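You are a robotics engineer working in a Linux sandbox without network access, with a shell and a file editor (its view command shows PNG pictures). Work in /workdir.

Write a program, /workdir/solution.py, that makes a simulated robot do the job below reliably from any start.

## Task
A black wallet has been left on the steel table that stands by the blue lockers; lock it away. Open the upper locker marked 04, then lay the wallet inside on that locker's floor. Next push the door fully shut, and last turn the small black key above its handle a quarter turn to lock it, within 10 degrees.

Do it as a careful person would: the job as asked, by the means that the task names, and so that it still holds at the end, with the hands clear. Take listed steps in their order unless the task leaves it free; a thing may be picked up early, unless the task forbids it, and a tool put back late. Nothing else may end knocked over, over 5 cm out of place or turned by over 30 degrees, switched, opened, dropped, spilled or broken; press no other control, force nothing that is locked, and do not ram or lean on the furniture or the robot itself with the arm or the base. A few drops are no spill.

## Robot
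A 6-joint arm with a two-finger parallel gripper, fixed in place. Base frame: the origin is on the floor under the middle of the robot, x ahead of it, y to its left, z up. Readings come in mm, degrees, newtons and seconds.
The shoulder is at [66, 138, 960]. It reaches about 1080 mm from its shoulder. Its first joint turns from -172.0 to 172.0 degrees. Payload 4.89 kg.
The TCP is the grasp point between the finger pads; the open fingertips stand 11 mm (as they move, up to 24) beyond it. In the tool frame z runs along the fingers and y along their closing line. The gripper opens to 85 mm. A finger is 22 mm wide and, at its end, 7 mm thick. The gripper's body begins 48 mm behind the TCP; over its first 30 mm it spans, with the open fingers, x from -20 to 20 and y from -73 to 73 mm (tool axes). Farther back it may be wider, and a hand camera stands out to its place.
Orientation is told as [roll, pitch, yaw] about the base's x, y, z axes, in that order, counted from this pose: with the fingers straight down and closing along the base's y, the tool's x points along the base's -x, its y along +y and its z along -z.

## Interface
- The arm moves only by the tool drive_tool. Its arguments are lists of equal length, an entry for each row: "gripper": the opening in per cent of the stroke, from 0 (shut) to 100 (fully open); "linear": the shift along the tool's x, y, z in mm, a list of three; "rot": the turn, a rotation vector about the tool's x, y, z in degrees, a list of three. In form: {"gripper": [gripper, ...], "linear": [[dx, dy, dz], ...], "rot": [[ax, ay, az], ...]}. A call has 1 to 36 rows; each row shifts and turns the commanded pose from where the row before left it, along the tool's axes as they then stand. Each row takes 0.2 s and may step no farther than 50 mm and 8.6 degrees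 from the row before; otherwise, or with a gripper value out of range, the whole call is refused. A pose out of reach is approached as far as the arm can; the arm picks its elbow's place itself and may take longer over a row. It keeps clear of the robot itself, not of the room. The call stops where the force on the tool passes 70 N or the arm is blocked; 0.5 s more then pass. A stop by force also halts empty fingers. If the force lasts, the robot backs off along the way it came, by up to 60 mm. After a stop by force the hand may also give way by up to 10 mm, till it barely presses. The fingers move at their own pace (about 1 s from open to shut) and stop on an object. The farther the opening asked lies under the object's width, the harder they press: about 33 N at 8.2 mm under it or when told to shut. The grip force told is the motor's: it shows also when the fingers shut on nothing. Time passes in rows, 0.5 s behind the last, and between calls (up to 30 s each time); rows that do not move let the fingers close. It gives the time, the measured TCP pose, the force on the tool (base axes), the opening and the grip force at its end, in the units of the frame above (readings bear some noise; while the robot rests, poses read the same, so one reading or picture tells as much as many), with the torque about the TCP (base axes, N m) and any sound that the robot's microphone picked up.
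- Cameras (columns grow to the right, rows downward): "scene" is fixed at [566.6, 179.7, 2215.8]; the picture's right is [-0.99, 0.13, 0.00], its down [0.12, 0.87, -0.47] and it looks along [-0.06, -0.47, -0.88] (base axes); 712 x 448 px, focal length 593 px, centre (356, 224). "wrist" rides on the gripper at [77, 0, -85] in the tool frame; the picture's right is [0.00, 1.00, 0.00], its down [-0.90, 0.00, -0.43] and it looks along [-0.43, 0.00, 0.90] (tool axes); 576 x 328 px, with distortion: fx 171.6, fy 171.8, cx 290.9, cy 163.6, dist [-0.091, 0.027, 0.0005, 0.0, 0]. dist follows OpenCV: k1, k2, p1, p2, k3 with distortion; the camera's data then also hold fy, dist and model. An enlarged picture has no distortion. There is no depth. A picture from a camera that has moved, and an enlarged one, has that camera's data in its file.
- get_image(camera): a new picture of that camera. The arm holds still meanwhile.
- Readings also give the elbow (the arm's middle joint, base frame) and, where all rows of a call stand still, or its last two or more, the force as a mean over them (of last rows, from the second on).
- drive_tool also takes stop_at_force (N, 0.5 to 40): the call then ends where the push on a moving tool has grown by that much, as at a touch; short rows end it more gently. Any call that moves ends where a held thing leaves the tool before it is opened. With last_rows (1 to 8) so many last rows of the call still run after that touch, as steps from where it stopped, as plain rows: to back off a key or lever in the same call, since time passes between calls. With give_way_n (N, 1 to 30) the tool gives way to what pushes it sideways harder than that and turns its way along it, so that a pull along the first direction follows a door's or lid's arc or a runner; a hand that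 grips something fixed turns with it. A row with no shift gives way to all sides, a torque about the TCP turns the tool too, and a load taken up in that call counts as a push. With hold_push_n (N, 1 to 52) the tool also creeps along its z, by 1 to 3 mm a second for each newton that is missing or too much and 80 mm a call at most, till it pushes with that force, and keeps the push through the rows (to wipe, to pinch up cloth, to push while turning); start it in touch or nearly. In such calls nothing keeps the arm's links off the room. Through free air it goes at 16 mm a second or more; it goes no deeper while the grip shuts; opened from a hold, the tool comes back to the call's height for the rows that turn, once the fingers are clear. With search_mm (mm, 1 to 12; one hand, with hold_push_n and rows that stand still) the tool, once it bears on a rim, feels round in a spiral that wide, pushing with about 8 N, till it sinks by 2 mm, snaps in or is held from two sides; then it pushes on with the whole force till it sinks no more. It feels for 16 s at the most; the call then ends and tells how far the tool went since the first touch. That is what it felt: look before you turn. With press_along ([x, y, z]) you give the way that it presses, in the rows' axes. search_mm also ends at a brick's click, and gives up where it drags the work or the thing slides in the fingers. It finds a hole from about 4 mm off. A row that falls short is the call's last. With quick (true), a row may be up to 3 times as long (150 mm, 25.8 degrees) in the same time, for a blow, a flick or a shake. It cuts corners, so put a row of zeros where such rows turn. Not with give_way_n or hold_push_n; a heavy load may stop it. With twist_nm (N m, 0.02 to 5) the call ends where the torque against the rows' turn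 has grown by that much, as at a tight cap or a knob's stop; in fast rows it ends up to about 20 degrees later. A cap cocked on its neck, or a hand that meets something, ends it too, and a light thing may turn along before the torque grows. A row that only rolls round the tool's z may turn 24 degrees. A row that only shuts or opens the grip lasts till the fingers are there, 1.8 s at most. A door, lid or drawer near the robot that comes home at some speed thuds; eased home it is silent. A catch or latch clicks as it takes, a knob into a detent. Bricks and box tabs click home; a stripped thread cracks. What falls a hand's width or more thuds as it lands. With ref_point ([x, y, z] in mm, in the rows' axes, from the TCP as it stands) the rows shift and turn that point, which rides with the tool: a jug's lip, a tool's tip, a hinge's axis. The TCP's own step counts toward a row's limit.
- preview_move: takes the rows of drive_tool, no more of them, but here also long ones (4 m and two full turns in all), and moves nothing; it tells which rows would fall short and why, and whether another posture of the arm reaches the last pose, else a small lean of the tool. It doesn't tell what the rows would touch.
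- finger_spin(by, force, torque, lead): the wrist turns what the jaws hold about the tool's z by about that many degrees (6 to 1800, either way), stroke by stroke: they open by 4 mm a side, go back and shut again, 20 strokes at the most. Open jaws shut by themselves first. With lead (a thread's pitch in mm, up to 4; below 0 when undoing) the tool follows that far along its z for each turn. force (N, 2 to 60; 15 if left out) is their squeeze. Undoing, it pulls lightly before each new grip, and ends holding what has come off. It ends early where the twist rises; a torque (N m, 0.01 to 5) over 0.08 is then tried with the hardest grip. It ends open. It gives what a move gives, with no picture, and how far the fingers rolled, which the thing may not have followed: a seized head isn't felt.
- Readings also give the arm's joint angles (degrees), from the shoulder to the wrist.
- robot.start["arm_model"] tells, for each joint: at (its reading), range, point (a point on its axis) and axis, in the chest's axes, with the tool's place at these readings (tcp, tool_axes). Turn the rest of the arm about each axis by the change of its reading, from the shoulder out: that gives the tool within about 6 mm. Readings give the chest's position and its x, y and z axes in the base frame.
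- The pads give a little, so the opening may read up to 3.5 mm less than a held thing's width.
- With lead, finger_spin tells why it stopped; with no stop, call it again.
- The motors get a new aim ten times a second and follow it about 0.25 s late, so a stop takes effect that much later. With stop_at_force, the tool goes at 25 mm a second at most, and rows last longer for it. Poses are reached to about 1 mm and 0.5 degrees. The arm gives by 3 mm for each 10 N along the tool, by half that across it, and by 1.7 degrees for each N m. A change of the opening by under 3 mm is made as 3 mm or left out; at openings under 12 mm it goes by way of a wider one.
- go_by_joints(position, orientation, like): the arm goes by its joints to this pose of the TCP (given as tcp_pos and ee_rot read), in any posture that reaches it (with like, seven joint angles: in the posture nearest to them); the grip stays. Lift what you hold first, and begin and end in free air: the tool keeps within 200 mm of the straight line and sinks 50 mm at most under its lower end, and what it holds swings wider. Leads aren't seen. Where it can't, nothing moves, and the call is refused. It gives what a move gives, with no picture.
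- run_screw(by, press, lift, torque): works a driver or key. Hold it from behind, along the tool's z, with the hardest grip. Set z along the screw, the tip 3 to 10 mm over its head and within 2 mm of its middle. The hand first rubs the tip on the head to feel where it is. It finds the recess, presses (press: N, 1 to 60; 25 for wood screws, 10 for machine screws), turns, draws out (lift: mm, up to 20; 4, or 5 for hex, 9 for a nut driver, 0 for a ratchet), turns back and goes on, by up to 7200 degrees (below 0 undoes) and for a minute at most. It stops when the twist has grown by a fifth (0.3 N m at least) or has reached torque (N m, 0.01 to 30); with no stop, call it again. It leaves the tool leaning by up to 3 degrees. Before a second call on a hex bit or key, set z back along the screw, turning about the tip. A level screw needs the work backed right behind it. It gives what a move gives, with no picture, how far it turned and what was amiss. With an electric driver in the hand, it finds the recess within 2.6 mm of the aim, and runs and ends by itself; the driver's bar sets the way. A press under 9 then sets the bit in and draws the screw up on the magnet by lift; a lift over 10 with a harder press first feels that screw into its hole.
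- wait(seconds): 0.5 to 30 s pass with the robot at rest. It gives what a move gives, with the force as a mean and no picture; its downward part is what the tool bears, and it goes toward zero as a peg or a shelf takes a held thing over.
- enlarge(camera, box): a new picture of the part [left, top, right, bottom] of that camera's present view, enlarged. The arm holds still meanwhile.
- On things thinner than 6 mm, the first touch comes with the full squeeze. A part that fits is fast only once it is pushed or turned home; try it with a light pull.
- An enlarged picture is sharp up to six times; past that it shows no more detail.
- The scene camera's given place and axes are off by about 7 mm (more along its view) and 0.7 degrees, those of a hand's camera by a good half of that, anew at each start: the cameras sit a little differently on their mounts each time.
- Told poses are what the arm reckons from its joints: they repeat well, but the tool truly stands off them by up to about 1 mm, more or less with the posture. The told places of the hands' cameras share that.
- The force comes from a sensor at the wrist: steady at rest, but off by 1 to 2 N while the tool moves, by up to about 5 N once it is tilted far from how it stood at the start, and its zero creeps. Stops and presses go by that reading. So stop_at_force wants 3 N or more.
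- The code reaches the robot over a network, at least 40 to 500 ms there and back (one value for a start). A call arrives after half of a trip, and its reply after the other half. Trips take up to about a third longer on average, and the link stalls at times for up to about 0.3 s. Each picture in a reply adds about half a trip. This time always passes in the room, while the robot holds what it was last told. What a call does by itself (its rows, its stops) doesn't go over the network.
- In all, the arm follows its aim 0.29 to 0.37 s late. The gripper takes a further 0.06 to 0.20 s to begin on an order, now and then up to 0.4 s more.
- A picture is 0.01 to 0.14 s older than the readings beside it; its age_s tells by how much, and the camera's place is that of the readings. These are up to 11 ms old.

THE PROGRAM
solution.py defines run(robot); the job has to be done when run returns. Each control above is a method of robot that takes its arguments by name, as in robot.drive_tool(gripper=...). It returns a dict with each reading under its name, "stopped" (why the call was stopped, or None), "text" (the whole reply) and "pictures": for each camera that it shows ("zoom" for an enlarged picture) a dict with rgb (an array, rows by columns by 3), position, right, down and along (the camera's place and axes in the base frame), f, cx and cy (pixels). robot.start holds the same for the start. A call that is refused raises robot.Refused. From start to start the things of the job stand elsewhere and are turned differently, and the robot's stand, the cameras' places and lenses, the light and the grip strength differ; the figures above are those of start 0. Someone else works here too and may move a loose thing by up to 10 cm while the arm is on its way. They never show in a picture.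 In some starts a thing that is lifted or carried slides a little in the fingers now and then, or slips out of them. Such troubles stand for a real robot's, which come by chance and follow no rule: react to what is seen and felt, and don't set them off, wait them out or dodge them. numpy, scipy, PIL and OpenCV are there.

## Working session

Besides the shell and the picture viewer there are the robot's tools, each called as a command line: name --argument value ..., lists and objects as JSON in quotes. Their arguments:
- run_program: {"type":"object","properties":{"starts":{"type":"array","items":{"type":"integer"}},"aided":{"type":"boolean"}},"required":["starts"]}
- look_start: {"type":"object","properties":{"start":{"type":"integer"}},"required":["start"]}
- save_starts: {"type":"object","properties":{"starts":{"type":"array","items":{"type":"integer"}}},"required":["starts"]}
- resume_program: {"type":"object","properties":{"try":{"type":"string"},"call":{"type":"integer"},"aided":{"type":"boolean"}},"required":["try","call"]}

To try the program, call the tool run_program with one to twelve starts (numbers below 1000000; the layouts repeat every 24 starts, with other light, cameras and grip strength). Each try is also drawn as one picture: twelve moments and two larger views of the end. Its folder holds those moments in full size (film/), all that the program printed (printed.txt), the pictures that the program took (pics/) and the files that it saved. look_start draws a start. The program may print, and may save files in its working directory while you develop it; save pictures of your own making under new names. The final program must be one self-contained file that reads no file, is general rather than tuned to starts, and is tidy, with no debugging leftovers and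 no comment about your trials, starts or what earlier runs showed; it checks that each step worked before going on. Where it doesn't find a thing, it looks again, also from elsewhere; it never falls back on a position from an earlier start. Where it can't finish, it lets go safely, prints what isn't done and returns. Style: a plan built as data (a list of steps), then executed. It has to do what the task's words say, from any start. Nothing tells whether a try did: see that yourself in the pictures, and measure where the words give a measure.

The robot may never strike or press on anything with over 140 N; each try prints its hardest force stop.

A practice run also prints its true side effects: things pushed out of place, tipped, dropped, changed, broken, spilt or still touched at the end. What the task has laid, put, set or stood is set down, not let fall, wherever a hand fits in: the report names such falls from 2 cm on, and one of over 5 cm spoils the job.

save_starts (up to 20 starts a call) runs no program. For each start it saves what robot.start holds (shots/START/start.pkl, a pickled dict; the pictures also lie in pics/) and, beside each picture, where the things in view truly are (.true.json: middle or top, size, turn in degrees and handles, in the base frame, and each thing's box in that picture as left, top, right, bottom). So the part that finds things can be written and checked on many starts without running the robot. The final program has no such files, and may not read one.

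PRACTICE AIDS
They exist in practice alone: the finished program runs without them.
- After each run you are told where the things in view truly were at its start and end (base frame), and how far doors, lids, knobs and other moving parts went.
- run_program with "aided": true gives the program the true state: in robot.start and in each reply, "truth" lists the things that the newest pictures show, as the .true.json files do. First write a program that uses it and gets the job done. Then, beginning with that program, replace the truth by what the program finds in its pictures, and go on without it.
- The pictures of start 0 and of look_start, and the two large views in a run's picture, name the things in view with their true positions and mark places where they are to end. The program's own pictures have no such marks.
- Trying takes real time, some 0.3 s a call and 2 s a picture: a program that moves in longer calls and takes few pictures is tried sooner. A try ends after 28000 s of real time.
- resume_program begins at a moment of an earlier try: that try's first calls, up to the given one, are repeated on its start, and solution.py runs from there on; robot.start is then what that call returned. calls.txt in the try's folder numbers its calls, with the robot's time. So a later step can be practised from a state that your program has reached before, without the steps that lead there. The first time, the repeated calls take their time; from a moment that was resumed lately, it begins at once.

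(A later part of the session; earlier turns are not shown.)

View /tmp/g0.png

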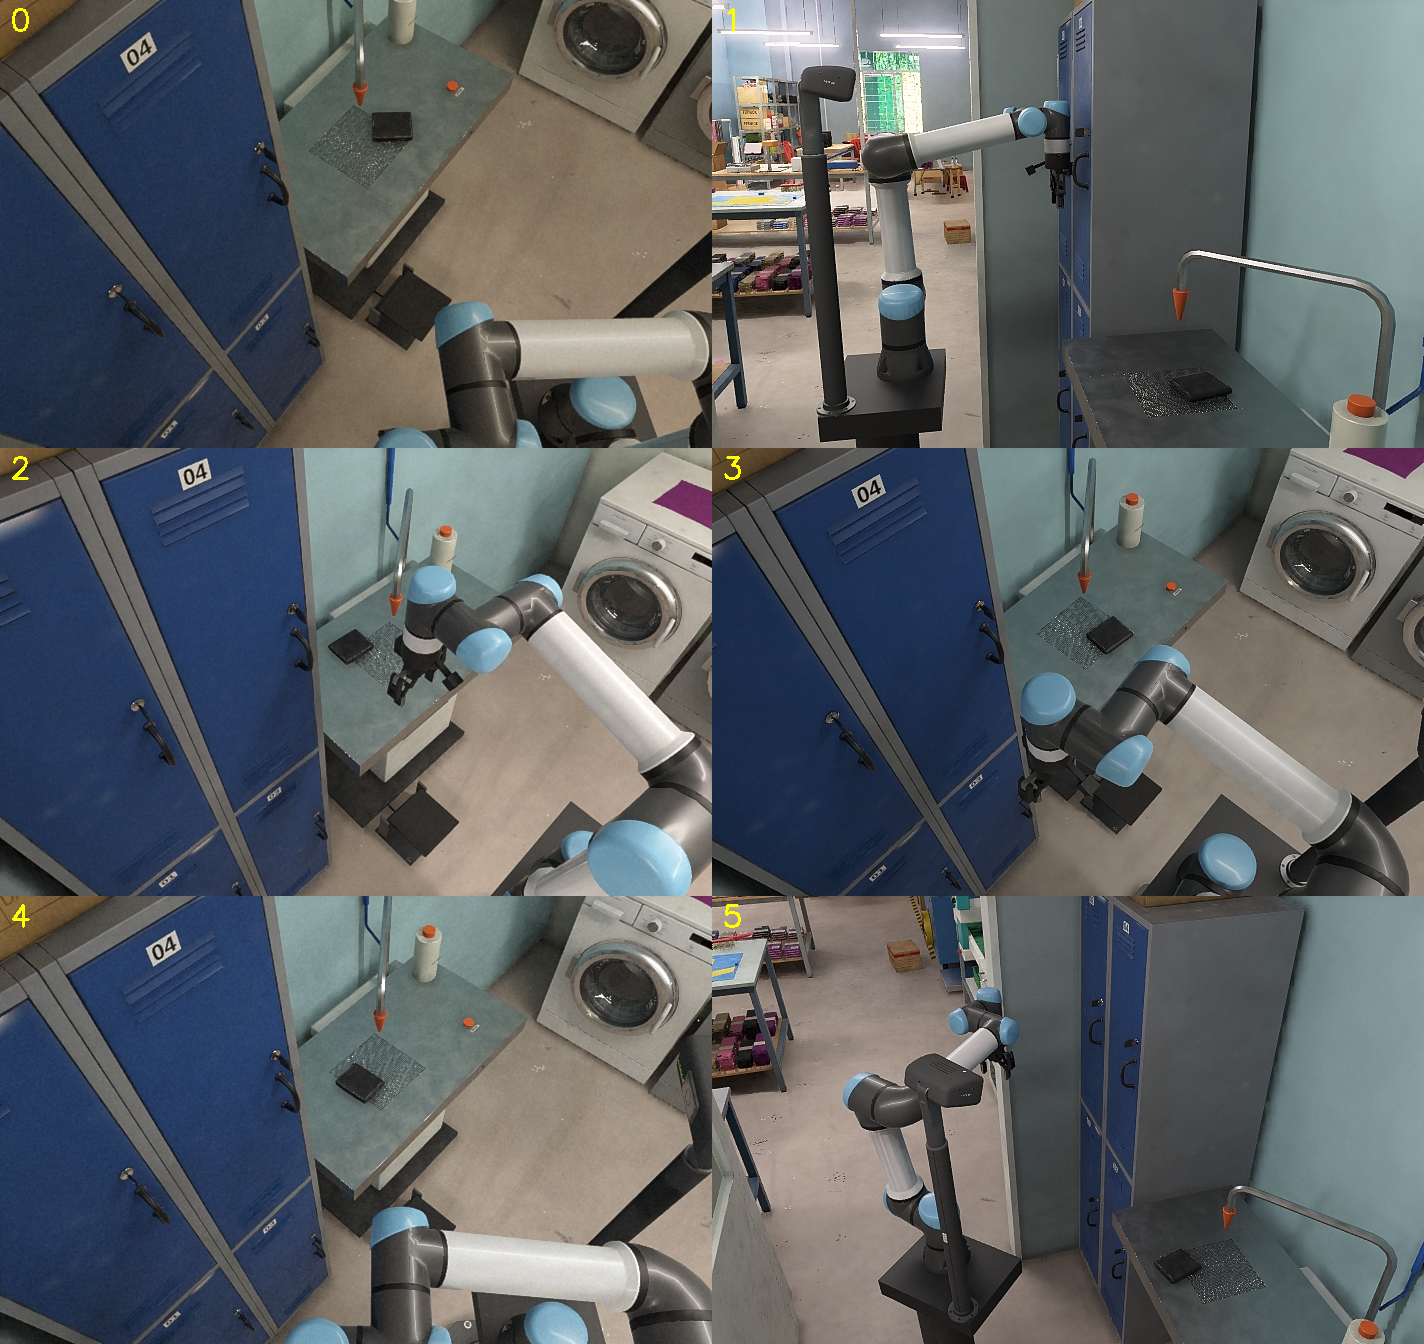

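View /tmp/g1.png

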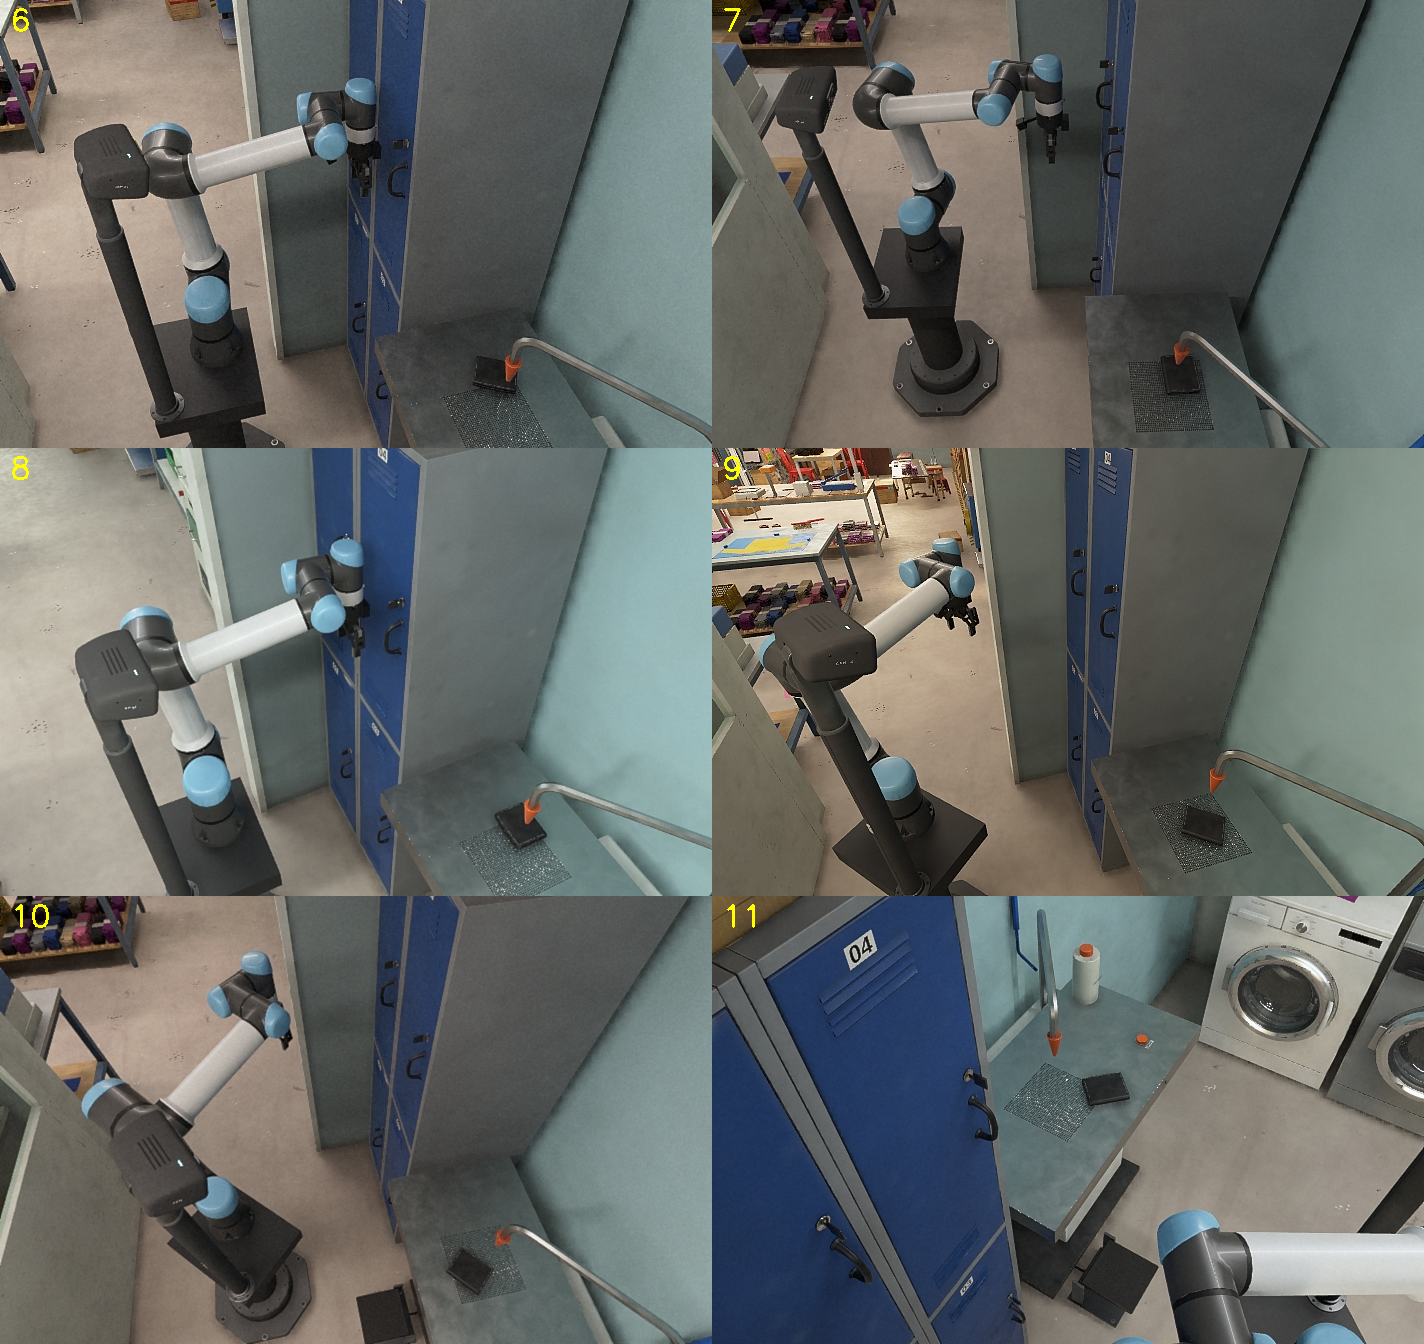

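```bash
cd /workdir; cat > survey2.py <<'E'
import pickle,json,numpy as np
for s in range(24):
    t=json.load(open(f'shots/{s}/pics/000_scene.true.json'))['things']
    T={x['name']:x for x in t}
    k=T['top right locker key']; n=np.array(k['axis']); n/=np.linalg.norm(n)
    inn=-n; left=np.cross([0,0,1],inn)
    piv=np.array(T['top right locker door']['pivot'])
    w=T['wallet']; d=np.array(w['centre'])-piv
    yaw=np.degrees(np.arctan2(inn[1],inn[0]))
    print(s,'yaw',round(yaw),'piv',piv[:2],'base in locker',np.round([-piv@inn,-piv@left]),'wallet loc',np.round([d@inn,d@left]),'wyaw',round((w['yaw']-yaw+90)%180-90), 'wallet',w['centre'][:2])
E
python3 survey2.py
```

```text
0 yaw -45 piv [ 812. -221.] base in locker [-730. -418.] wallet loc [  84. -746.] wyaw 38 wallet [344.0, -808.0]
1 yaw 0 piv [580. 268.] base in locker [-580. -268.] wallet loc [ 171. -656.] wyaw 12 wallet [751.0, -388.0]
2 yaw 0 piv [680. 468.] base in locker [-680. -468.] wallet loc [ 220. -579.] wyaw 87 wallet [900.0, -111.0]
3 yaw 0 piv [630. 318.] base in locker [-630. -318.] wallet loc [  49. -686.] wyaw 83 wallet [679.0, -368.0]
4 yaw -45 piv [ 741. -221.] base in locker [-680. -368.] wallet loc [ 124. -573.] wyaw 3 wallet [423.0, -714.0]
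5 yaw -45 piv [ 706. -256.] base in locker [-680. -318.] wallet loc [   6. -603.] wyaw 15 wallet [284.0, -687.0]
6 yaw 0 piv [580. 168.] base in locker [-580. -168.] wallet loc [ 175. -525.] wyaw -30 wallet [755.0, -357.0]
7 yaw 0 piv [680.  68.] base in locker [-680.  -68.] wallet loc [ 158. -594.] wyaw -89 wallet [838.0, -526.0]
8 yaw 0 piv [580. 168.] base in locker [-580. -168.] wallet loc [ 188. -576.] wyaw 89 wallet [768.0, -408.0]
9 yaw -45 piv [ 776. -256.] base in locker [-730. -368.] wallet loc [ 135. -641.] wyaw -38 wallet [418.0, -805.0]
10 yaw -45 piv [ 741. -221.] base in locker [-680. -368.] wallet loc [  73. -664.] wyaw -49 wallet [323.0, -742.0]
11 yaw -45 piv [ 776. -256.] base in locker [-730. -368.] wallet loc [  24. -745.] wyaw 45 wallet [266.0, -800.0]
12 yaw 0 piv [680. 368.] base in locker [-680. -368.] wallet loc [  95. -626.] wyaw 33 wallet [775.0, -258.0]
13 yaw -45 piv [ 706. -256.] base in locker [-680. -318.] wallet loc [ 131. -523.] wyaw 8 wallet [429.0, -718.0]
14 yaw -45 piv [ 706. -256.] base in locker [-680. -318.] wallet loc [   6. -619.] wyaw -61 wallet [272.0, -698.0]
15 yaw -45 piv [ 741. -221.] base in locker [-680. -368.] wallet loc [  39. -612.] wyaw -3 wallet [336.0, -681.0]
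16 yaw -45 piv [ 741. -291.] base in locker [-730. -318.] wallet loc [   8. -562.] wyaw -22 wallet [349.0, -694.0]
17 yaw -45 piv [ 670. -291.] base in locker [-680. -268.] wallet loc [ 148. -562.] wyaw -8 wallet [377.0, -793.0]
18 yaw -45 piv [ 741. -221.] base in locker [-680. -368.] wallet loc [  40. -725.] wyaw -36 wallet [256.0, -762.0]
19 yaw -45 piv [ 706. -256.] base in locker [-680. -318.] wallet loc [ 142. -730.] wyaw 84 wallet [290.0, -873.0]
20 yaw -45 piv [812. -79.] base in locker [-630. -518.] wallet loc [ 214. -595.] wyaw 65 wallet [542.0, -651.0]
21 yaw -45 piv [ 776. -185.] base in locker [-680. -418.] wallet loc [ 125. -663.] wyaw -17 wallet [396.0, -742.0]
22 yaw -45 piv [ 776. -185.] base in locker [-680. -418.] wallet loc [  91. -709.] wyaw -54 wallet [339.0, -750.0]
23 yaw -45 piv [ 741. -221.] base in locker [-680. -368.] wallet loc [  37. -571.] wyaw 47 wallet [363.0, -651.0]
```

```bash
mkdir -p /workdir/dev; cd /workdir; cat > dev/base.py <<'E'
import numpy as np, cv2, pickle
from scipy.spatial.transform import Rotation as Rot
UP=np.array([0,0,1.])
R0=np.diag([-1.,1,-1])
def unit(v):
    v=np.asarray(v,float); return v/np.linalg.norm(v)
def turn(axis,deg): return Rot.from_rotvec(unit(axis)*np.radians(deg)).as_matrix()
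def rpy2R(r): return Rot.from_euler('xyz',r,degrees=True).as_matrix()@R0
def R2rpy(R):
    import warnings
    with warnings.catch_warnings():
        warnings.simplefilter('ignore')
        return Rot.from_matrix(R@R0).as_euler('xyz',degrees=True)
def aim(z,x):
    z=unit(z); x=np.asarray(x,float); x=unit(x-z*(x@z)); return np.column_stack([x,np.cross(z,x),z])
class Kin:
    def __init__(s,start):
        m=start['arm_model']; s.idx=[0,1,3,4,5,6]
        c=np.array(start['chest position'])
        s.at=np.array(m['at'])[s.idx]; s.rng=np.array(m['range'])[s.idx]
        s.pt=np.array(m['point'])[s.idx]+c; s.ax=np.array([unit(a) for a in np.array(m['axis'])[s.idx]])
        s.tcp=np.array(m['tcp'])+c; s.R=Rot.from_matrix(np.array(m['tool_axes']).T).as_matrix()
    def chain(s,q):
        R=np.eye(3);t=np.zeros(3);P=[];A=[];T=[]
        for i in range(6):
            P.append(R@s.pt[i]+t);A.append(R@s.ax[i])
            r=cv2.Rodrigues(s.ax[i]*np.radians(q[i]-s.at[i]))[0]
            t=t+R@(s.pt[i]-r@s.pt[i]);R=R@r;T.append((R,t))
        return np.array(P),np.array(A),R@s.tcp+t,R@s.R,T
    def ik(s,p,R,q):
        q=np.array(q,float)
        for _ in range(80):
            P,A,pp,RR,_=s.chain(q)
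            e=np.r_[(p-pp)/300,cv2.Rodrigues(R@RR.T)[0].ravel()]
            if np.linalg.norm(e)<1e-4: return q
            J=np.vstack([np.cross(A,pp-P).T/300,A.T])
            d=np.linalg.solve(J.T@J+1e-4*np.eye(6),J.T@e)
            q+=np.degrees(d*min(1,.4/np.abs(d).max()))
        return None
class Arm:
    def __init__(s,robot):
        s.r=robot; s.last=robot.start; s.grip=s.last['opening']/85*100; s.grip=min(s.grip,100); s.log=[]; s.n=0
    @property
    def p(s): return np.array(s.last['tcp_pos'])
    @property
    def R(s): return rpy2R(s.last['ee_rot'])
    @property
    def q(s): return np.array(s.last['joint angles'])[[0,1,3,4,5,6]]
    def say(s,tag=''):
        l=s.last
        print(tag,'t',l['t'],'p',l['tcp_pos'],'r',l['ee_rot'],'F',l['contact_force'],'T',l['wrist_torque'],'o',l['opening'],l['grip_force'],'q',np.round(s.q).tolist(),'STOP:%s'%l['stopped'] if l['stopped'] else '', [x for x in l['text'].split('\n') if 'sound' in x.lower() or 'heard' in x.lower()])
    def path(s,poses,grip=None,mm=40,deg=8,tag='',**kw):
        if grip is not None: s.grip=grip
        p,R=s.p,s.R; rows=[]
        for pt,Rt in poses:
            pt=np.asarray(pt,float)
            rv=Rot.from_matrix(R.T@Rt).as_rotvec()
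            n=max(1,int(np.ceil(max(np.linalg.norm(pt-p)/mm,np.degrees(np.linalg.norm(rv))/deg))))
            d=(pt-p)/n; dR=Rot.from_rotvec(rv/n).as_matrix()
            for i in range(n):
                rows.append(((R.T@d).tolist(),np.degrees(rv/n).tolist())); R=R@dR
            p=pt
        for i in range(0,len(rows),36):
            c=rows[i:i+36]
            s.last=s.r.drive_tool(gripper=[s.grip]*len(c),linear=[a for a,b in c],rot=[b for a,b in c],**kw)
            if s.last['stopped']: break
        s.say(tag)
        return s.last
    def go(s,p,R=None,**kw): return s.path([(p,s.R if R is None else R)],**kw)
    def hand(s,g,tag='hand'):
        s.grip=g; s.last=s.r.drive_tool(gripper=[g],linear=[[0,0,0]],rot=[[0,0,0]]); s.say(tag)
    def joints(s,p,R,q,tag='joints'):
        s.last=s.r.go_by_joints(position=list(map(float,p)),orientation=R2rpy(R).tolist(),like=[float(q[0]),float(q[1]),0.]+[float(x) for x in q[2:]]); s.say(tag)
    def pic(s,cam='wrist',box=None):
        r=s.r.get_image(camera=cam) if box is None else s.r.enlarge(camera=cam,box=box)
        return r['pictures']['zoom' if box is not None else cam]
class Frame:
    def __init__(s,o,yaw):
        s.o=np.array([o[0],o[1],0.]); s.M=turn(UP,yaw); s.yaw=yaw
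    def P(s,*v): return s.o+s.M@np.array(v,float).ravel()
    def V(s,*v): return s.M@np.array(v,float).ravel()
    def loc(s,p): return (np.asarray(p)-s.o)@s.M
def true_frame(truth):
    T={x['name']:x for x in (truth['things'] if isinstance(truth,dict) else truth)}
    a=T['top right locker key']['axis']
    return Frame(T['top right locker door']['pivot'],np.degrees(np.arctan2(-a[1],-a[0]))),T
def tool(F,pitch,yaw=0,roll=0):
    return F.M@turn(UP,yaw)@turn([0,1,0],pitch)@aim([1,0,0],UP)@turn([0,0,1],roll)
E
cat > solution.py <<'E'
import sys,os
print(os.getcwd(), os.listdir('.'), os.path.exists('/workdir/dev/base.py'))
sys.path.insert(0,'/workdir/dev')
from base import *
def run(robot):
    print(robot.start['truth'] if 0 else type(robot.start['truth']), [x for x in dir(robot) if x[0]!='_'])
    F,T=true_frame(robot.start['truth'])
    a=Arm(robot)
    r=robot.get_image(camera='scene'); print({k:v for k,v in r.items() if k not in('pictures','truth')})
    b=T['wallet']['box']; z=a.pic('scene',[b[0]-40,b[1]-25,b[2]+40,b[3]+25]); print({k:(v.shape if k=='rgb' else v) for k,v in z.items()})
    b=T['top right locker key']['box']; z=a.pic('scene',[b[0]-50,b[1]-20,b[2]+50,b[3]+60]); print({k:(v.shape if k=='rgb' else v) for k,v in z.items()})
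    a.go(a.p+[-80,0,0])
    print(a.last['text'], list(a.last['pictures']))
E
```

```text
(no output)
```

run_program --starts '[0]' --aided true

```text
start 0: the program crashed; ended at 0 s after 1 calls; force stops 0; side effects: none; picture: runs/003_start0/film.png
truly, at the start (base frame, mm): top right locker door middle [726.0, -317.0, 1357.0], turned to 0.0 degrees (shut 0.0, open 105.0); wallet middle [344.0, -808.0, 889.0], turned -7.0 degrees; top right locker key middle [655.0, -383.0, 1437.0], turned to 0.0 degrees (shut 90.0, open 0.0)
truly, at the end (base frame, mm): top right locker door middle [726.0, -317.0, 1357.0], turned to 0.0 degrees (shut 0.0, open 105.0); wallet middle [344.0, -808.0, 889.0], turned -7.0 degrees; top right locker key middle [655.0, -383.0, 1437.0], turned to 0.0 degrees (shut 90.0, open 0.0)
truly, parts that move: top right locker door turns from 0 (shut) to 105 (open) degrees: 0 at the start, 0 to 0 on the way, 0 at the end; top right locker key turns from 90 (shut) to 0 (open) degrees: 0 at the start, 0 to 0 on the way, 0 at the end
/workdir/runs/003_start0 ['.link', 'solution.py', 'printed.txt', 'pics'] True
<class 'list'> ['Refused', 'start']
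{'stopped': None, 'text': 'taken', 'taken': ''}
Traceback (most recent call last):
  File "solution.py", line 10, in run
    b=T['wallet']['box']; z=a.pic('scene',[b[0]-40,b[1]-25,b[2]+40,b[3]+25]); print({k:(v.shape if k=='rgb' else v) for k,v in z.items()})
      ~~~~~~~~~~~^^^^^^^
KeyError: 'box'
```

```bash
cd /workdir; cat >> dev/base.py <<'E'
def project(c,P):
    d=np.asarray(P,float)-c['position']; z=d@c['along']; x=d@c['right']/z; y=d@c['down']/z
    if 'dist' in c:
        k1,k2,p1,p2,k3=c['dist']; r2=x*x+y*y; k=1+k1*r2+k2*r2*r2+k3*r2**3
        x,y=x*k+2*p1*x*y+p2*(r2+2*x*x),y*k+p1*(r2+2*y*y)+2*p2*x*y
    return np.stack([c['cx']+c['f']*x,c['cy']+c.get('fy',c['f'])*y],-1)
def rays(c,uv):
    uv=np.asarray(uv,float); xy=np.stack([(uv[...,0]-c['cx'])/c['f'],(uv[...,1]-c['cy'])/c.get('fy',c['f'])],-1)
    if 'dist' in c:
        sh=xy.shape
        xy=cv2.undistortPointsIter(xy.reshape(-1,1,2),np.eye(3),np.array(c['dist']),None,None,(3,50,1e-9)).reshape(sh)
    return xy[...,:1]*c['right']+xy[...,1:]*c['down']+c['along']
def boxat(c,P,w,h):
    u,v=project(c,P); H,W=c['rgb'].shape[:2]
    u=np.clip(u,w/2,W-w/2); v=np.clip(v,h/2,H-h/2)
    return [int(u-w/2),int(v-h/2),int(u+w/2),int(v+h/2)]
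E
cat > solution.py <<'E'
import sys,os
sys.path.insert(0,'/workdir/dev')
from base import *
def run(robot):
    print(robot.start['truth'])
    F,T=true_frame(robot.start['truth'])
    a=Arm(robot); K=Kin(robot.start)
    sc=robot.start['pictures']['scene']
    z=a.pic('scene',boxat(sc,T['wallet']['centre'],120,80)); print({k:(v.shape if k=='rgb' else v) for k,v in z.items()})
    z=a.pic('scene',boxat(sc,np.array(T['top right locker key']['pivot'])-[0,0,60],120,100))
    a.go(a.p+[-80,0,0])
    print(a.last['text'], list(a.last['pictures']))
    p=F.P(-220,-226,1380); R=tool(F,0)
    q=K.ik(p,R,[-40,0,90,180,90,0]); print(q)
    a.joints(p,R,q); print(a.last['text'])
    w=a.pic(); z=a.pic('wrist',boxat(w,F.P(0,-226,1390),140,140));print({k:(v.shape if k=='rgb' else v) for k,v in z.items()})
    a.pic('scene')
    a.go(F.P(-120,-226,1380)); w=a.pic(); z=a.pic('wrist',boxat(w,F.P(0,-226,1400),160,160))
    a.go(F.P(-150,-330,1380),tool(F,0,30)); w=a.pic(); z=a.pic('wrist',boxat(w,F.P(0,-226,1400),160,160))
    a.go(F.P(-150,-560,1150),tool(F,30,0)); w=a.pic(); z=a.pic('wrist',boxat(w,T['wallet']['centre'],160,100));a.pic('scene')
E
```

```text
(no output)
```

run_program --starts '[0]' --aided true

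```text
start 0: the program ran to its end; ended at 18 s after 17 calls; force stops 0; side effects: none; picture: runs/004_start0/film.png
truly, at the start (base frame, mm): top right locker door middle [726.0, -317.0, 1357.0], turned to 0.0 degrees (shut 0.0, open 105.0); wallet middle [344.0, -808.0, 889.0], turned -7.0 degrees; top right locker key middle [655.0, -383.0, 1437.0], turned to 0.0 degrees (shut 90.0, open 0.0)
truly, at the end (base frame, mm): top right locker door middle [726.0, -317.0, 1357.0], turned to 0.0 degrees (shut 0.0, open 105.0); wallet middle [344.0, -808.0, 889.0], turned -7.0 degrees; top right locker key middle [655.0, -383.0, 1437.0], turned to 0.0 degrees (shut 90.0, open 0.0)
truly, parts that move: top right locker door turns from 0 (shut) to 105 (open) degrees: 0 at the start, 0 to 0 on the way, 0 at the end; top right locker key turns from 90 (shut) to 0 (open) degrees: 0 at the start, 0 to 0 on the way, 0 at the end; top left locker key turns from 90 (shut) to 0 (open) degrees: 0 at the start, 0 to 0 on the way, 0 at the end; top left locker door turns from 0 (shut) to 105 (open) degrees: 0 at the start, 0 to 0 on the way, 0 at the end
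e': 'wallet', 'centre': [344.0, -808.0, 889.0], 'size': [110.0, 92.0, 18.0], 'yaw': -7.0, 'tilt': 0, 'foot_top_z': [880.0, 898.0]}, {'name': 'top right locker key', 'centre': [655.0, -383.0, 1437.0], 'handles': [[633.0, -361.0, 1442.0]], 'moves': 'turns', 'axis': [-0.71, 0.71, 0.0], 'pivot': [652.0, -380.0, 1442.0], 'now': 0.0, 'shut_open': [90.0, 0.0]}]
{'position': array([ 566.6,  179.7, 2215.8]), 'right': array([-0.9911,  0.1328,  0.    ]), 'down': array([ 0.117 ,  0.8732, -0.4731]), 'along': array([-0.0628, -0.4689, -0.881 ]), 'f': 3320.9, 'cx': 176.8, 'cy': 750.4, 'age_s': 0.046, 'rgb': (448, 712, 3)}
 t 2.1 p [430.9, 114.4, 1229.8] r [0.1, -0.2, 0.0] F [0.1, 0.3, 0.0] T [-0.02, 0.02, -0.01] o 85.1 0.1 q [-3.0, -16.0, 90.0, 75.0, 90.0, -3.0]  []
t: 2.1
tcp_pos: [430.9, 114.4, 1229.8]
ee_rot: [0.1, -0.2, 0.0]
contact_force: [0.1, 0.3, 0.0]
wrist_torque: [-0.02, 0.02, -0.01]
opening: 85.1
grip_force: 0.1
joint angles: [-3.1, -15.7, 0.0, 90.5, 75.0, 89.9, -3.1]
elbow: [-54.0, 13.0, 1369.1]
joints allow a turn about the tool's z of: [170.0, -170.0]
chest position: [-0.2, -0.0, 959.9]
chest axes: [[1.0, 0.0, 0.0], [0.0, 1.0, 0.0], [0.0, 0.0, 1.0]] []
[ -41.13760859  -20.44896284  121.93479946  191.47736832   93.86627642
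 -179.99784775]
joints t 6.9 p [496.6, -225.0, 1379.7] r [109.5, 89.9, -115.5] F [-1.5, 0.1, -3.6] T [-0.4, -0.42, 0.1] o 85.1 0.1 q [-41.0, -19.0, 92.0, -17.0, -94.0, -0.0]  []
t: 6.9
tcp_pos: [496.6, -225.0, 1379.7]
ee_rot: [109.5, 89.9, -115.5]
contact_force: [-1.5, 0.1, -3.6]
wrist_torque: [-0.4, -0.42, 0.1]
opening: 85.1
grip_force: 0.1
joint angles: [-41.1, -19.0, 0.0, 91.5, -17.4, -93.9, -0.1]
elbow: [-40.0, 96.1, 1362.0]
chest position: [-0.1, -0.0, 959.9]
chest axes: [[1.0, 0.0, 0.0], [0.0, 1.0, 0.0], [0.0, 0.0, 1.0]]
{'position': array([ 436.8, -163.9, 1457.1]), 'right': array([-0.7071, -0.7072,  0.0027]), 'down': array([-0.3056,  0.3021, -0.903 ]), 'along': array([ 0.6378, -0.6393, -0.4296]), 'f': 383.9, 'cx': 287.6, 'cy': 259.6, 'age_s': 0.016, 'rgb': (326, 576, 3)}
 t 9.9 p [567.6, -296.9, 1380.2] r [74.4, 89.9, -150.7] F [-2.0, -0.1, -3.7] T [-0.42, -0.42, 0.16] o 85.1 0.0 q [-42.0, -6.0, 82.0, -14.0, -93.0, -0.0]  []
 t 12.6 p [472.0, -348.2, 1379.5] r [142.8, 90.0, -52.1] F [-0.4, -1.3, -2.9] T [-0.14, -0.48, 0.13] o 85.1 0.1 q [-82.0, -10.0, 85.0, -15.0, -23.0, 0.0]  []
 t 16.3 p [310.2, -510.4, 1149.4] r [-0.4, 60.3, 134.5] F [-1.1, 0.0, -1.6] T [-0.17, -0.26, 0.05] o 85.1 0.0 q [-95.0, 4.0, 92.0, -36.0, -48.0, -31.0]  []
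```

```bash
cd /workdir; ls runs/004_start0/pics | grep png; cat runs/004_start0/calls.txt | cut -c1-150| head -30; cat > dev/mont.py <<'E'
import sys,cv2,numpy as np
out=sys.argv[1]; cols=int(sys.argv[2]); w=int(sys.argv[3]); fs=sys.argv[4:]
h=int(w*0.63); ims=[]
for f in fs:
    im=cv2.imread(f); s=min(w/im.shape[1],h/im.shape[0]); im=cv2.resize(im,None,fx=s,fy=s,interpolation=cv2.INTER_AREA if s<1 else cv2.INTER_CUBIC)
    c=np.zeros((h,w,3),np.uint8); c[:im.shape[0],:im.shape[1]]=im[:h,:w]
    cv2.putText(c,'/'.join([f.split('/')[-3] if f.count('/')>1 else '',f.split('/')[-1]]),(4,14),0,.45,(0,255,255),1); ims.append(c)
while len(ims)%cols: ims.append(np.zeros((h,w,3),np.uint8))
cv2.imwrite(out,np.vstack([np.hstack(ims[i:i+cols]) for i in range(0,len(ims),cols)]))
E
python3 dev/mont.py /tmp/m.png 2 712 $(ls runs/004_start0/pics/*zoom*.png)
```

```text
000_scene.png
000_wrist.png
001_zoom.png
002_zoom.png
006_wrist.png
007_zoom.png
008_scene.png
010_wrist.png
011_zoom.png
013_wrist.png
014_zoom.png
017_wrist.png
018_zoom.png
019_scene.png
1 0.2 s enlarge
2 0.7 s enlarge
3 2.1 s drive_tool
4 6.9 s go_by_joints
5 7.2 s get_image
6 7.7 s enlarge
7 8.1 s get_image
8 9.9 s drive_tool
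9 10.2 s get_image
10 10.6 s enlarge
11 12.6 s drive_tool
12 12.9 s get_image
13 13.4 s enlarge
14 16.3 s drive_tool
15 16.6 s get_image
16 17.1 s enlarge
17 17.5 s get_image
```

View /tmp/m.png

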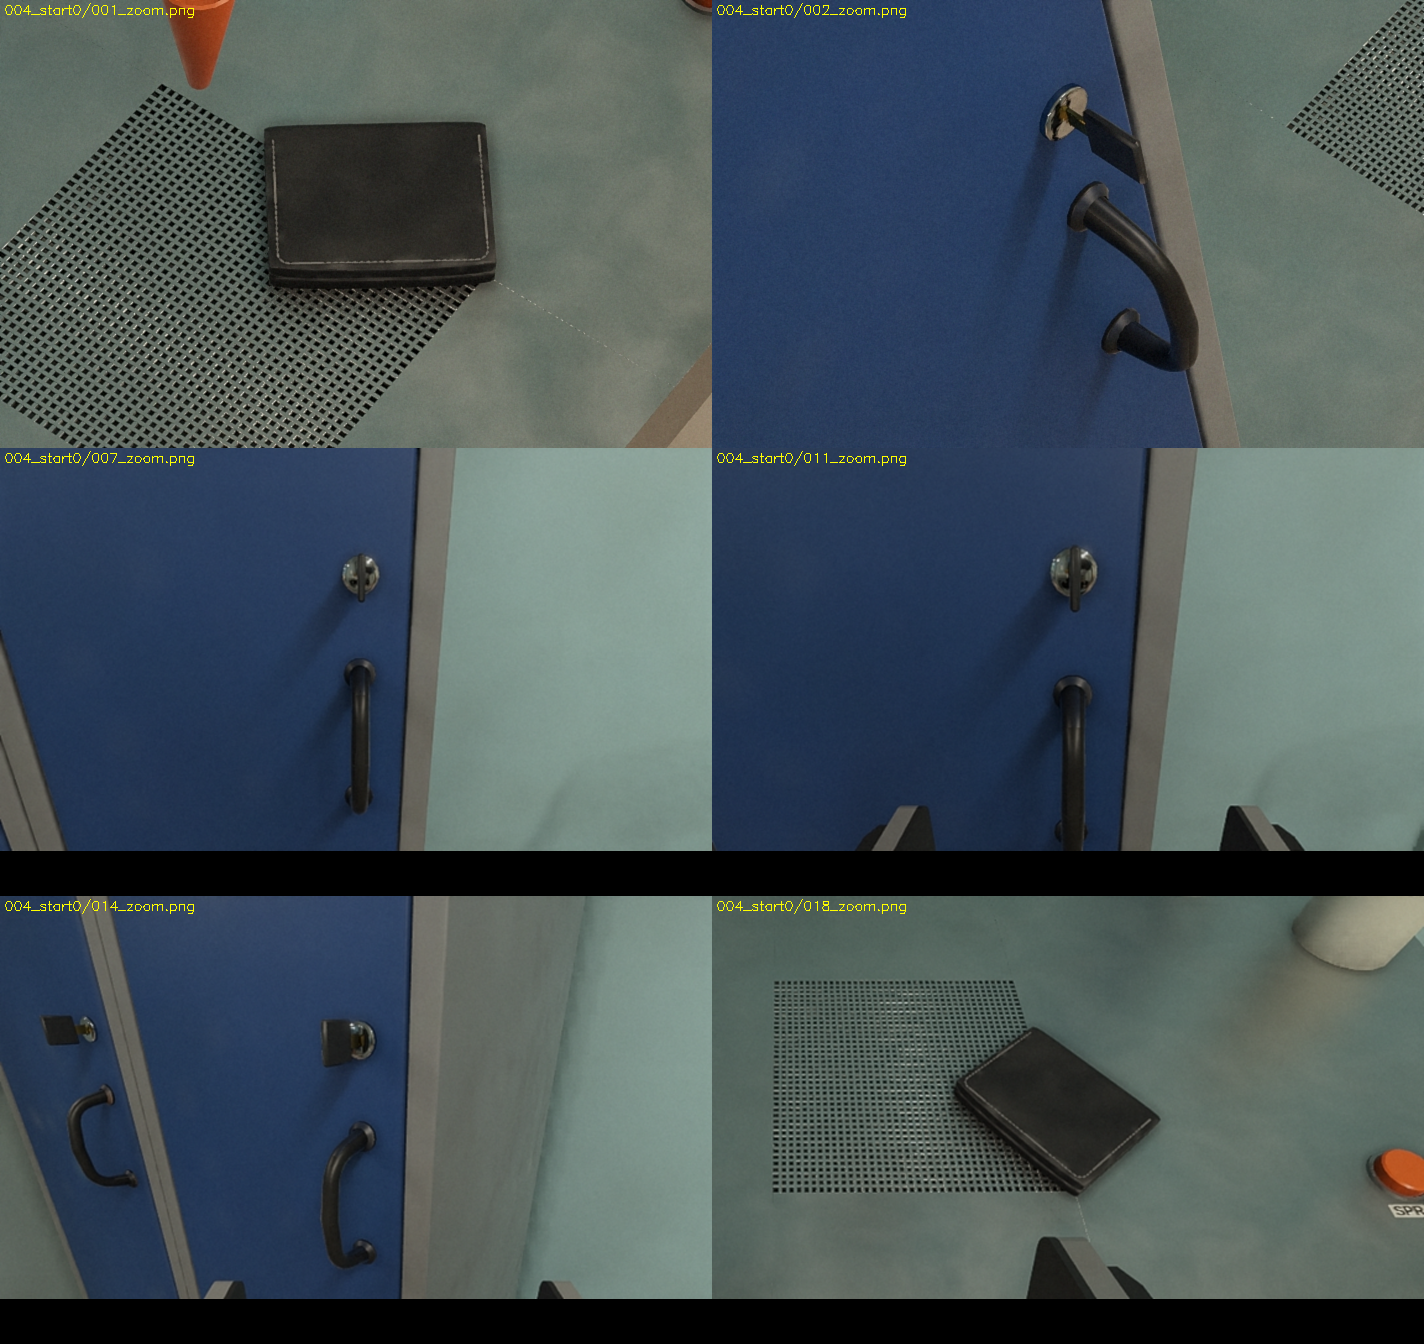

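```bash
cd /workdir; python3 dev/mont.py /tmp/m.png 2 800 runs/004_start0/pics/{006_wrist,013_wrist,017_wrist,019_scene}.png; ls runs/004_start0/film; cat runs/004_start0/pics/017_wrist.json
```

```text
00_0s.png
01_0s.png
02_7s.png
03_7s.png
04_8s.png
05_8s.png
06_13s.png
07_13s.png
08_18s.png
09_18s.png
10_18s.png
11_18s.png
{"position": [284.9, -484.5, 1258.4], "right": [-0.7087, -0.7055, -0.0018], "down": [-0.5789, 0.5829, -0.5703], "along": [0.4033, -0.4031, -0.8214], "f": 171.6, "cx": 290.9, "cy": 163.6, "fy": 171.8, "dist": [-0.091, 0.027, 0.0005, 0.0, 0], "model": "radial", "age_s": 0.038}
```

View /tmp/m.png

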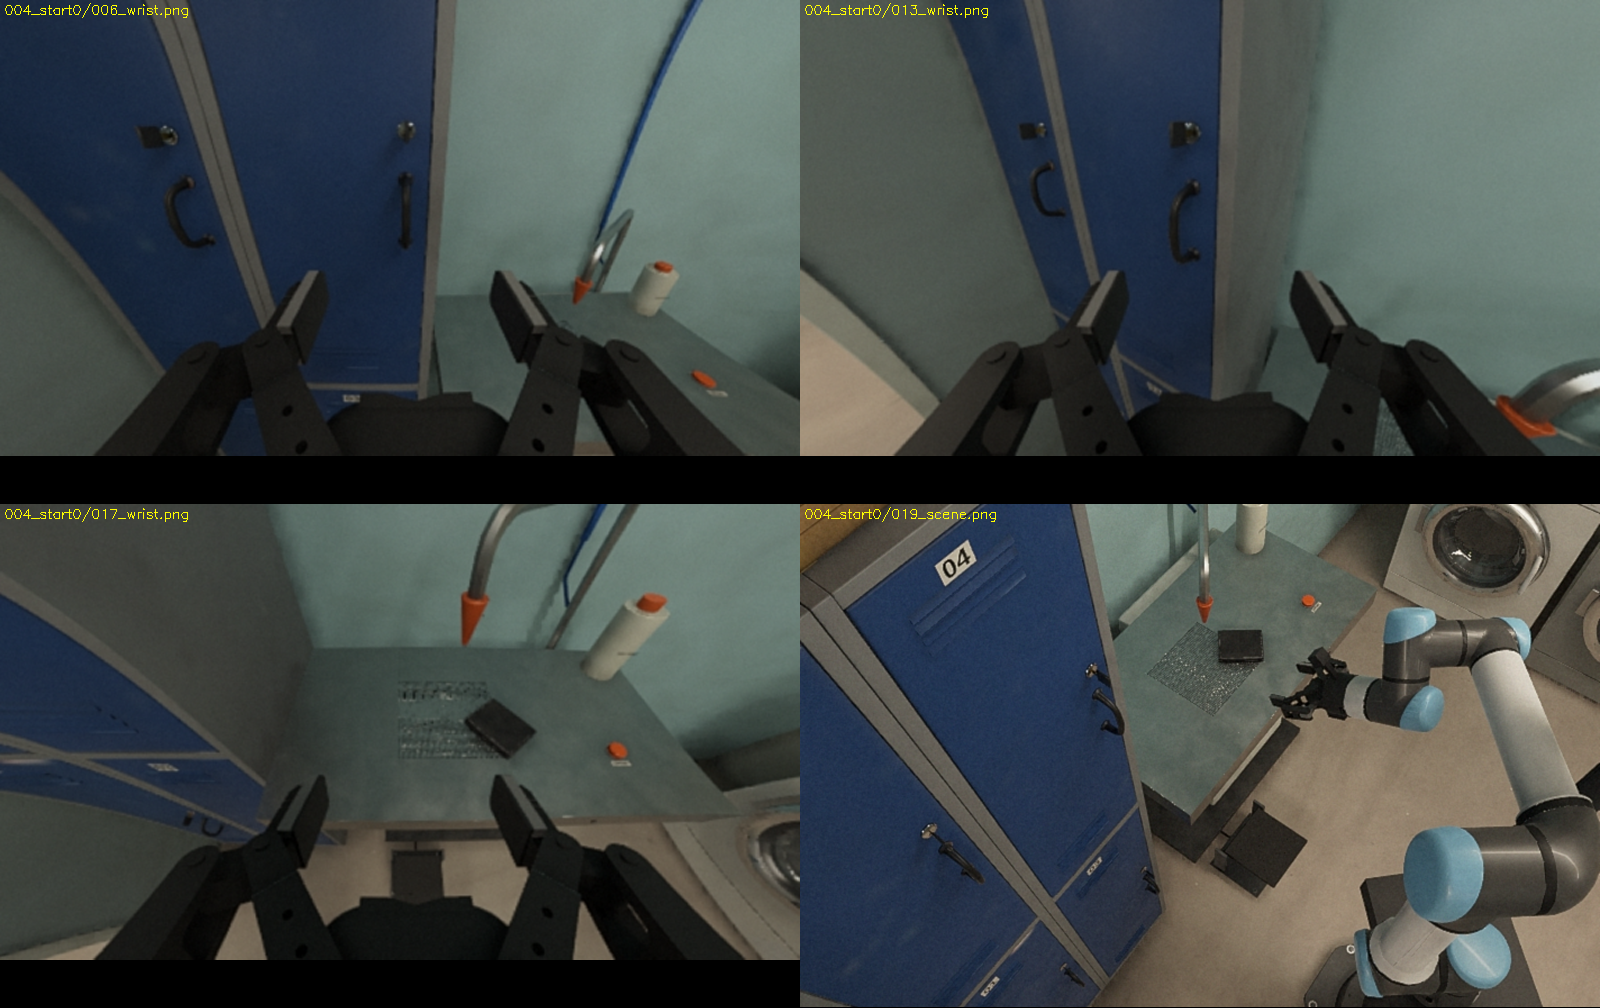

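View /workdir/runs/004_start0/film.png

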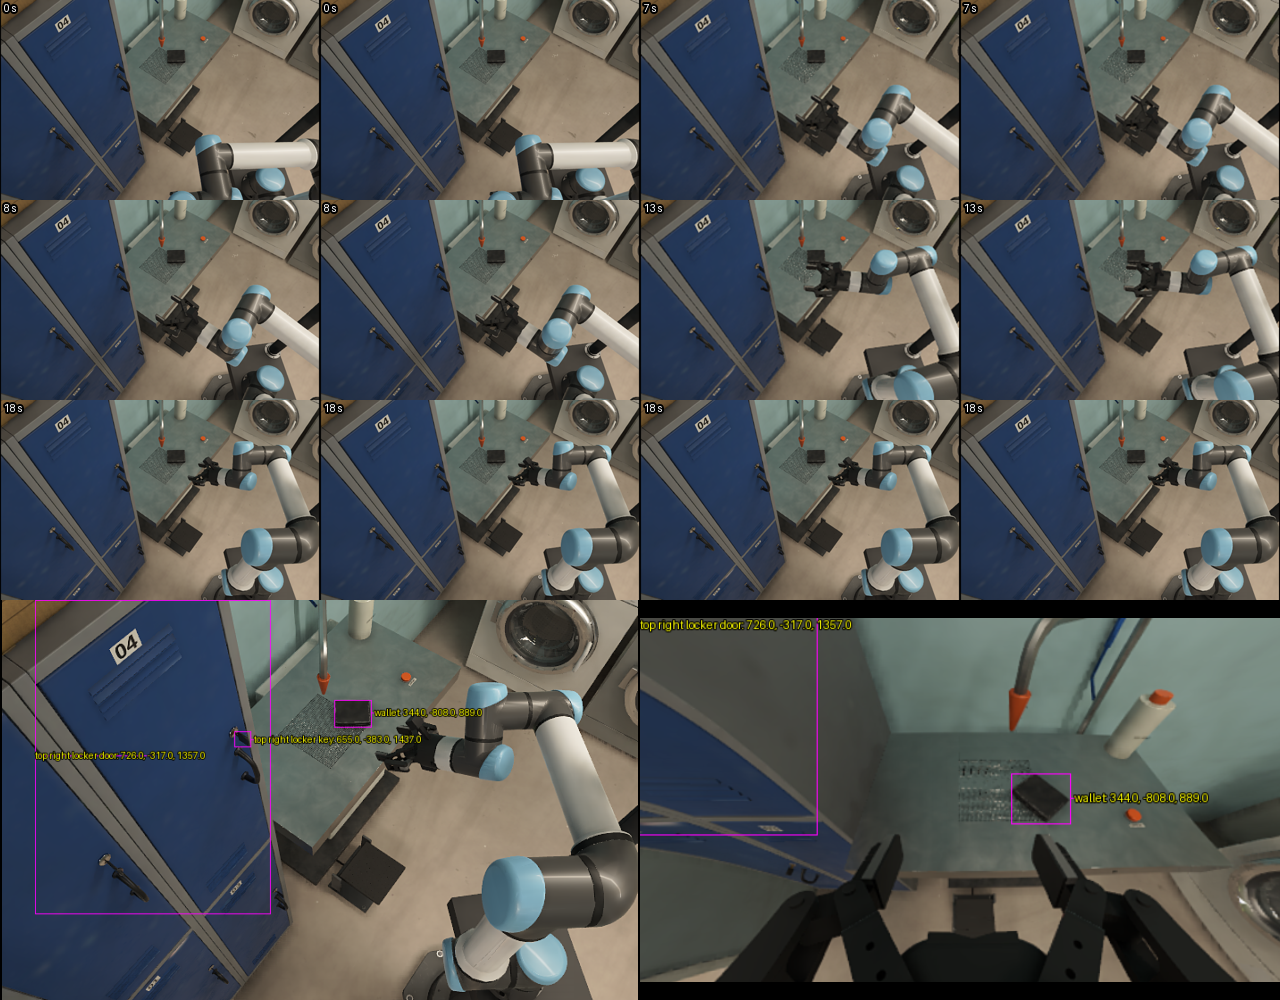

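```bash
cd /workdir; cat > dev/tools.py <<'E'
import sys,json,pickle,glob
sys.path.insert(0,'/workdir/dev')
from base import *
def loadpic(f):
    c=json.load(open(f.replace('.png','.json')))
    c={k:(np.array(v) if isinstance(v,list) else v) for k,v in c.items()}
    c['rgb']=cv2.imread(f)[:,:,::-1].copy(); return c
def shot(s): return pickle.load(open(f'/workdir/shots/{s}/start.pkl','rb'))
def truth(s): return true_frame(json.load(open(f'/workdir/shots/{s%24}/pics/000_scene.true.json')))
def rect(c,F,plane,val,ur,vr,res,grid=50):
    # plane 'x': u = -y (right), v = -z ; plane 'z': u=-y, v=-x ; plane 'y': u=x, v=-z
    us=np.arange(ur[0],ur[1],res*np.sign(ur[1]-ur[0])); vs=np.arange(vr[0],vr[1],res*np.sign(vr[1]-vr[0]))
    U,V=np.meshgrid(us,vs); C=np.full_like(U,val,dtype=float)
    L={'x':(C,U,V),'z':(V,U,C),'y':(U,C,V)}[plane]
    P=np.stack(L,-1)@F.M.T+F.o
    uv=project(c,P).astype(np.float32); uv[(P-c['position'])@c['along']<1]=-10
    im=cv2.remap(c['rgb'][:,:,::-1],uv[...,0],uv[...,1],cv2.INTER_CUBIC)
    im=np.clip((im/255.)**.7*255,0,255).astype(np.uint8)
    if grid:
        for g in np.arange(np.ceil(min(ur)/grid)*grid,max(ur),grid):
            x=int(round(abs(g-ur[0])/res)); im[::4,min(x,im.shape[1]-1)]=(0,255,255); cv2.putText(im,str(int(g)),(x+1,10),0,.33,(255,255,255),1)
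        for g in np.arange(np.ceil(min(vr)/grid)*grid,max(vr),grid):
            y=int(round(abs(g-vr[0])/res)); im[min(y,im.shape[0]-1),::4]=(0,255,255); cv2.putText(im,str(int(g)),(0,y-1),0,.33,(255,255,255),1)
    return im
def tri(obs):
    A=np.zeros((3,3));b=np.zeros(3)
    for c,uv in obs:
        d=unit(rays(c,uv)); M=np.eye(3)-np.outer(d,d); A+=M; b+=M@c['position']
    return np.linalg.solve(A,b)
E
python3 - <<'E'
import sys; sys.path.insert(0,'/workdir/dev')
from tools import *
F,T=truth(0)
a=rect(loadpic('runs/004_start0/pics/017_wrist.png'),F,'z',880,(-200,-1200),(500,-200),1.5)
b=rect(shot(11)['pictures']['scene'],truth(11)[0],'z',880,(-200,-1200),(500,-200),1.5)
c=rect(shot(11)['pictures']['scene'],truth(11)[0],'x',0,(400,-350),(1900,700),1.5)
d=rect(loadpic('runs/004_start0/pics/006_wrist.png'),F,'x',0,(400,-350),(1900,700),1.5)
top=np.hstack([a,b]); bot=np.hstack([c,d]); bot=np.pad(bot,((0,0),(0,top.shape[1]-bot.shape[1]),(0,0)))
cv2.imwrite('/tmp/m.png',np.vstack([top,bot]))
E
```

```text
(no output)
```

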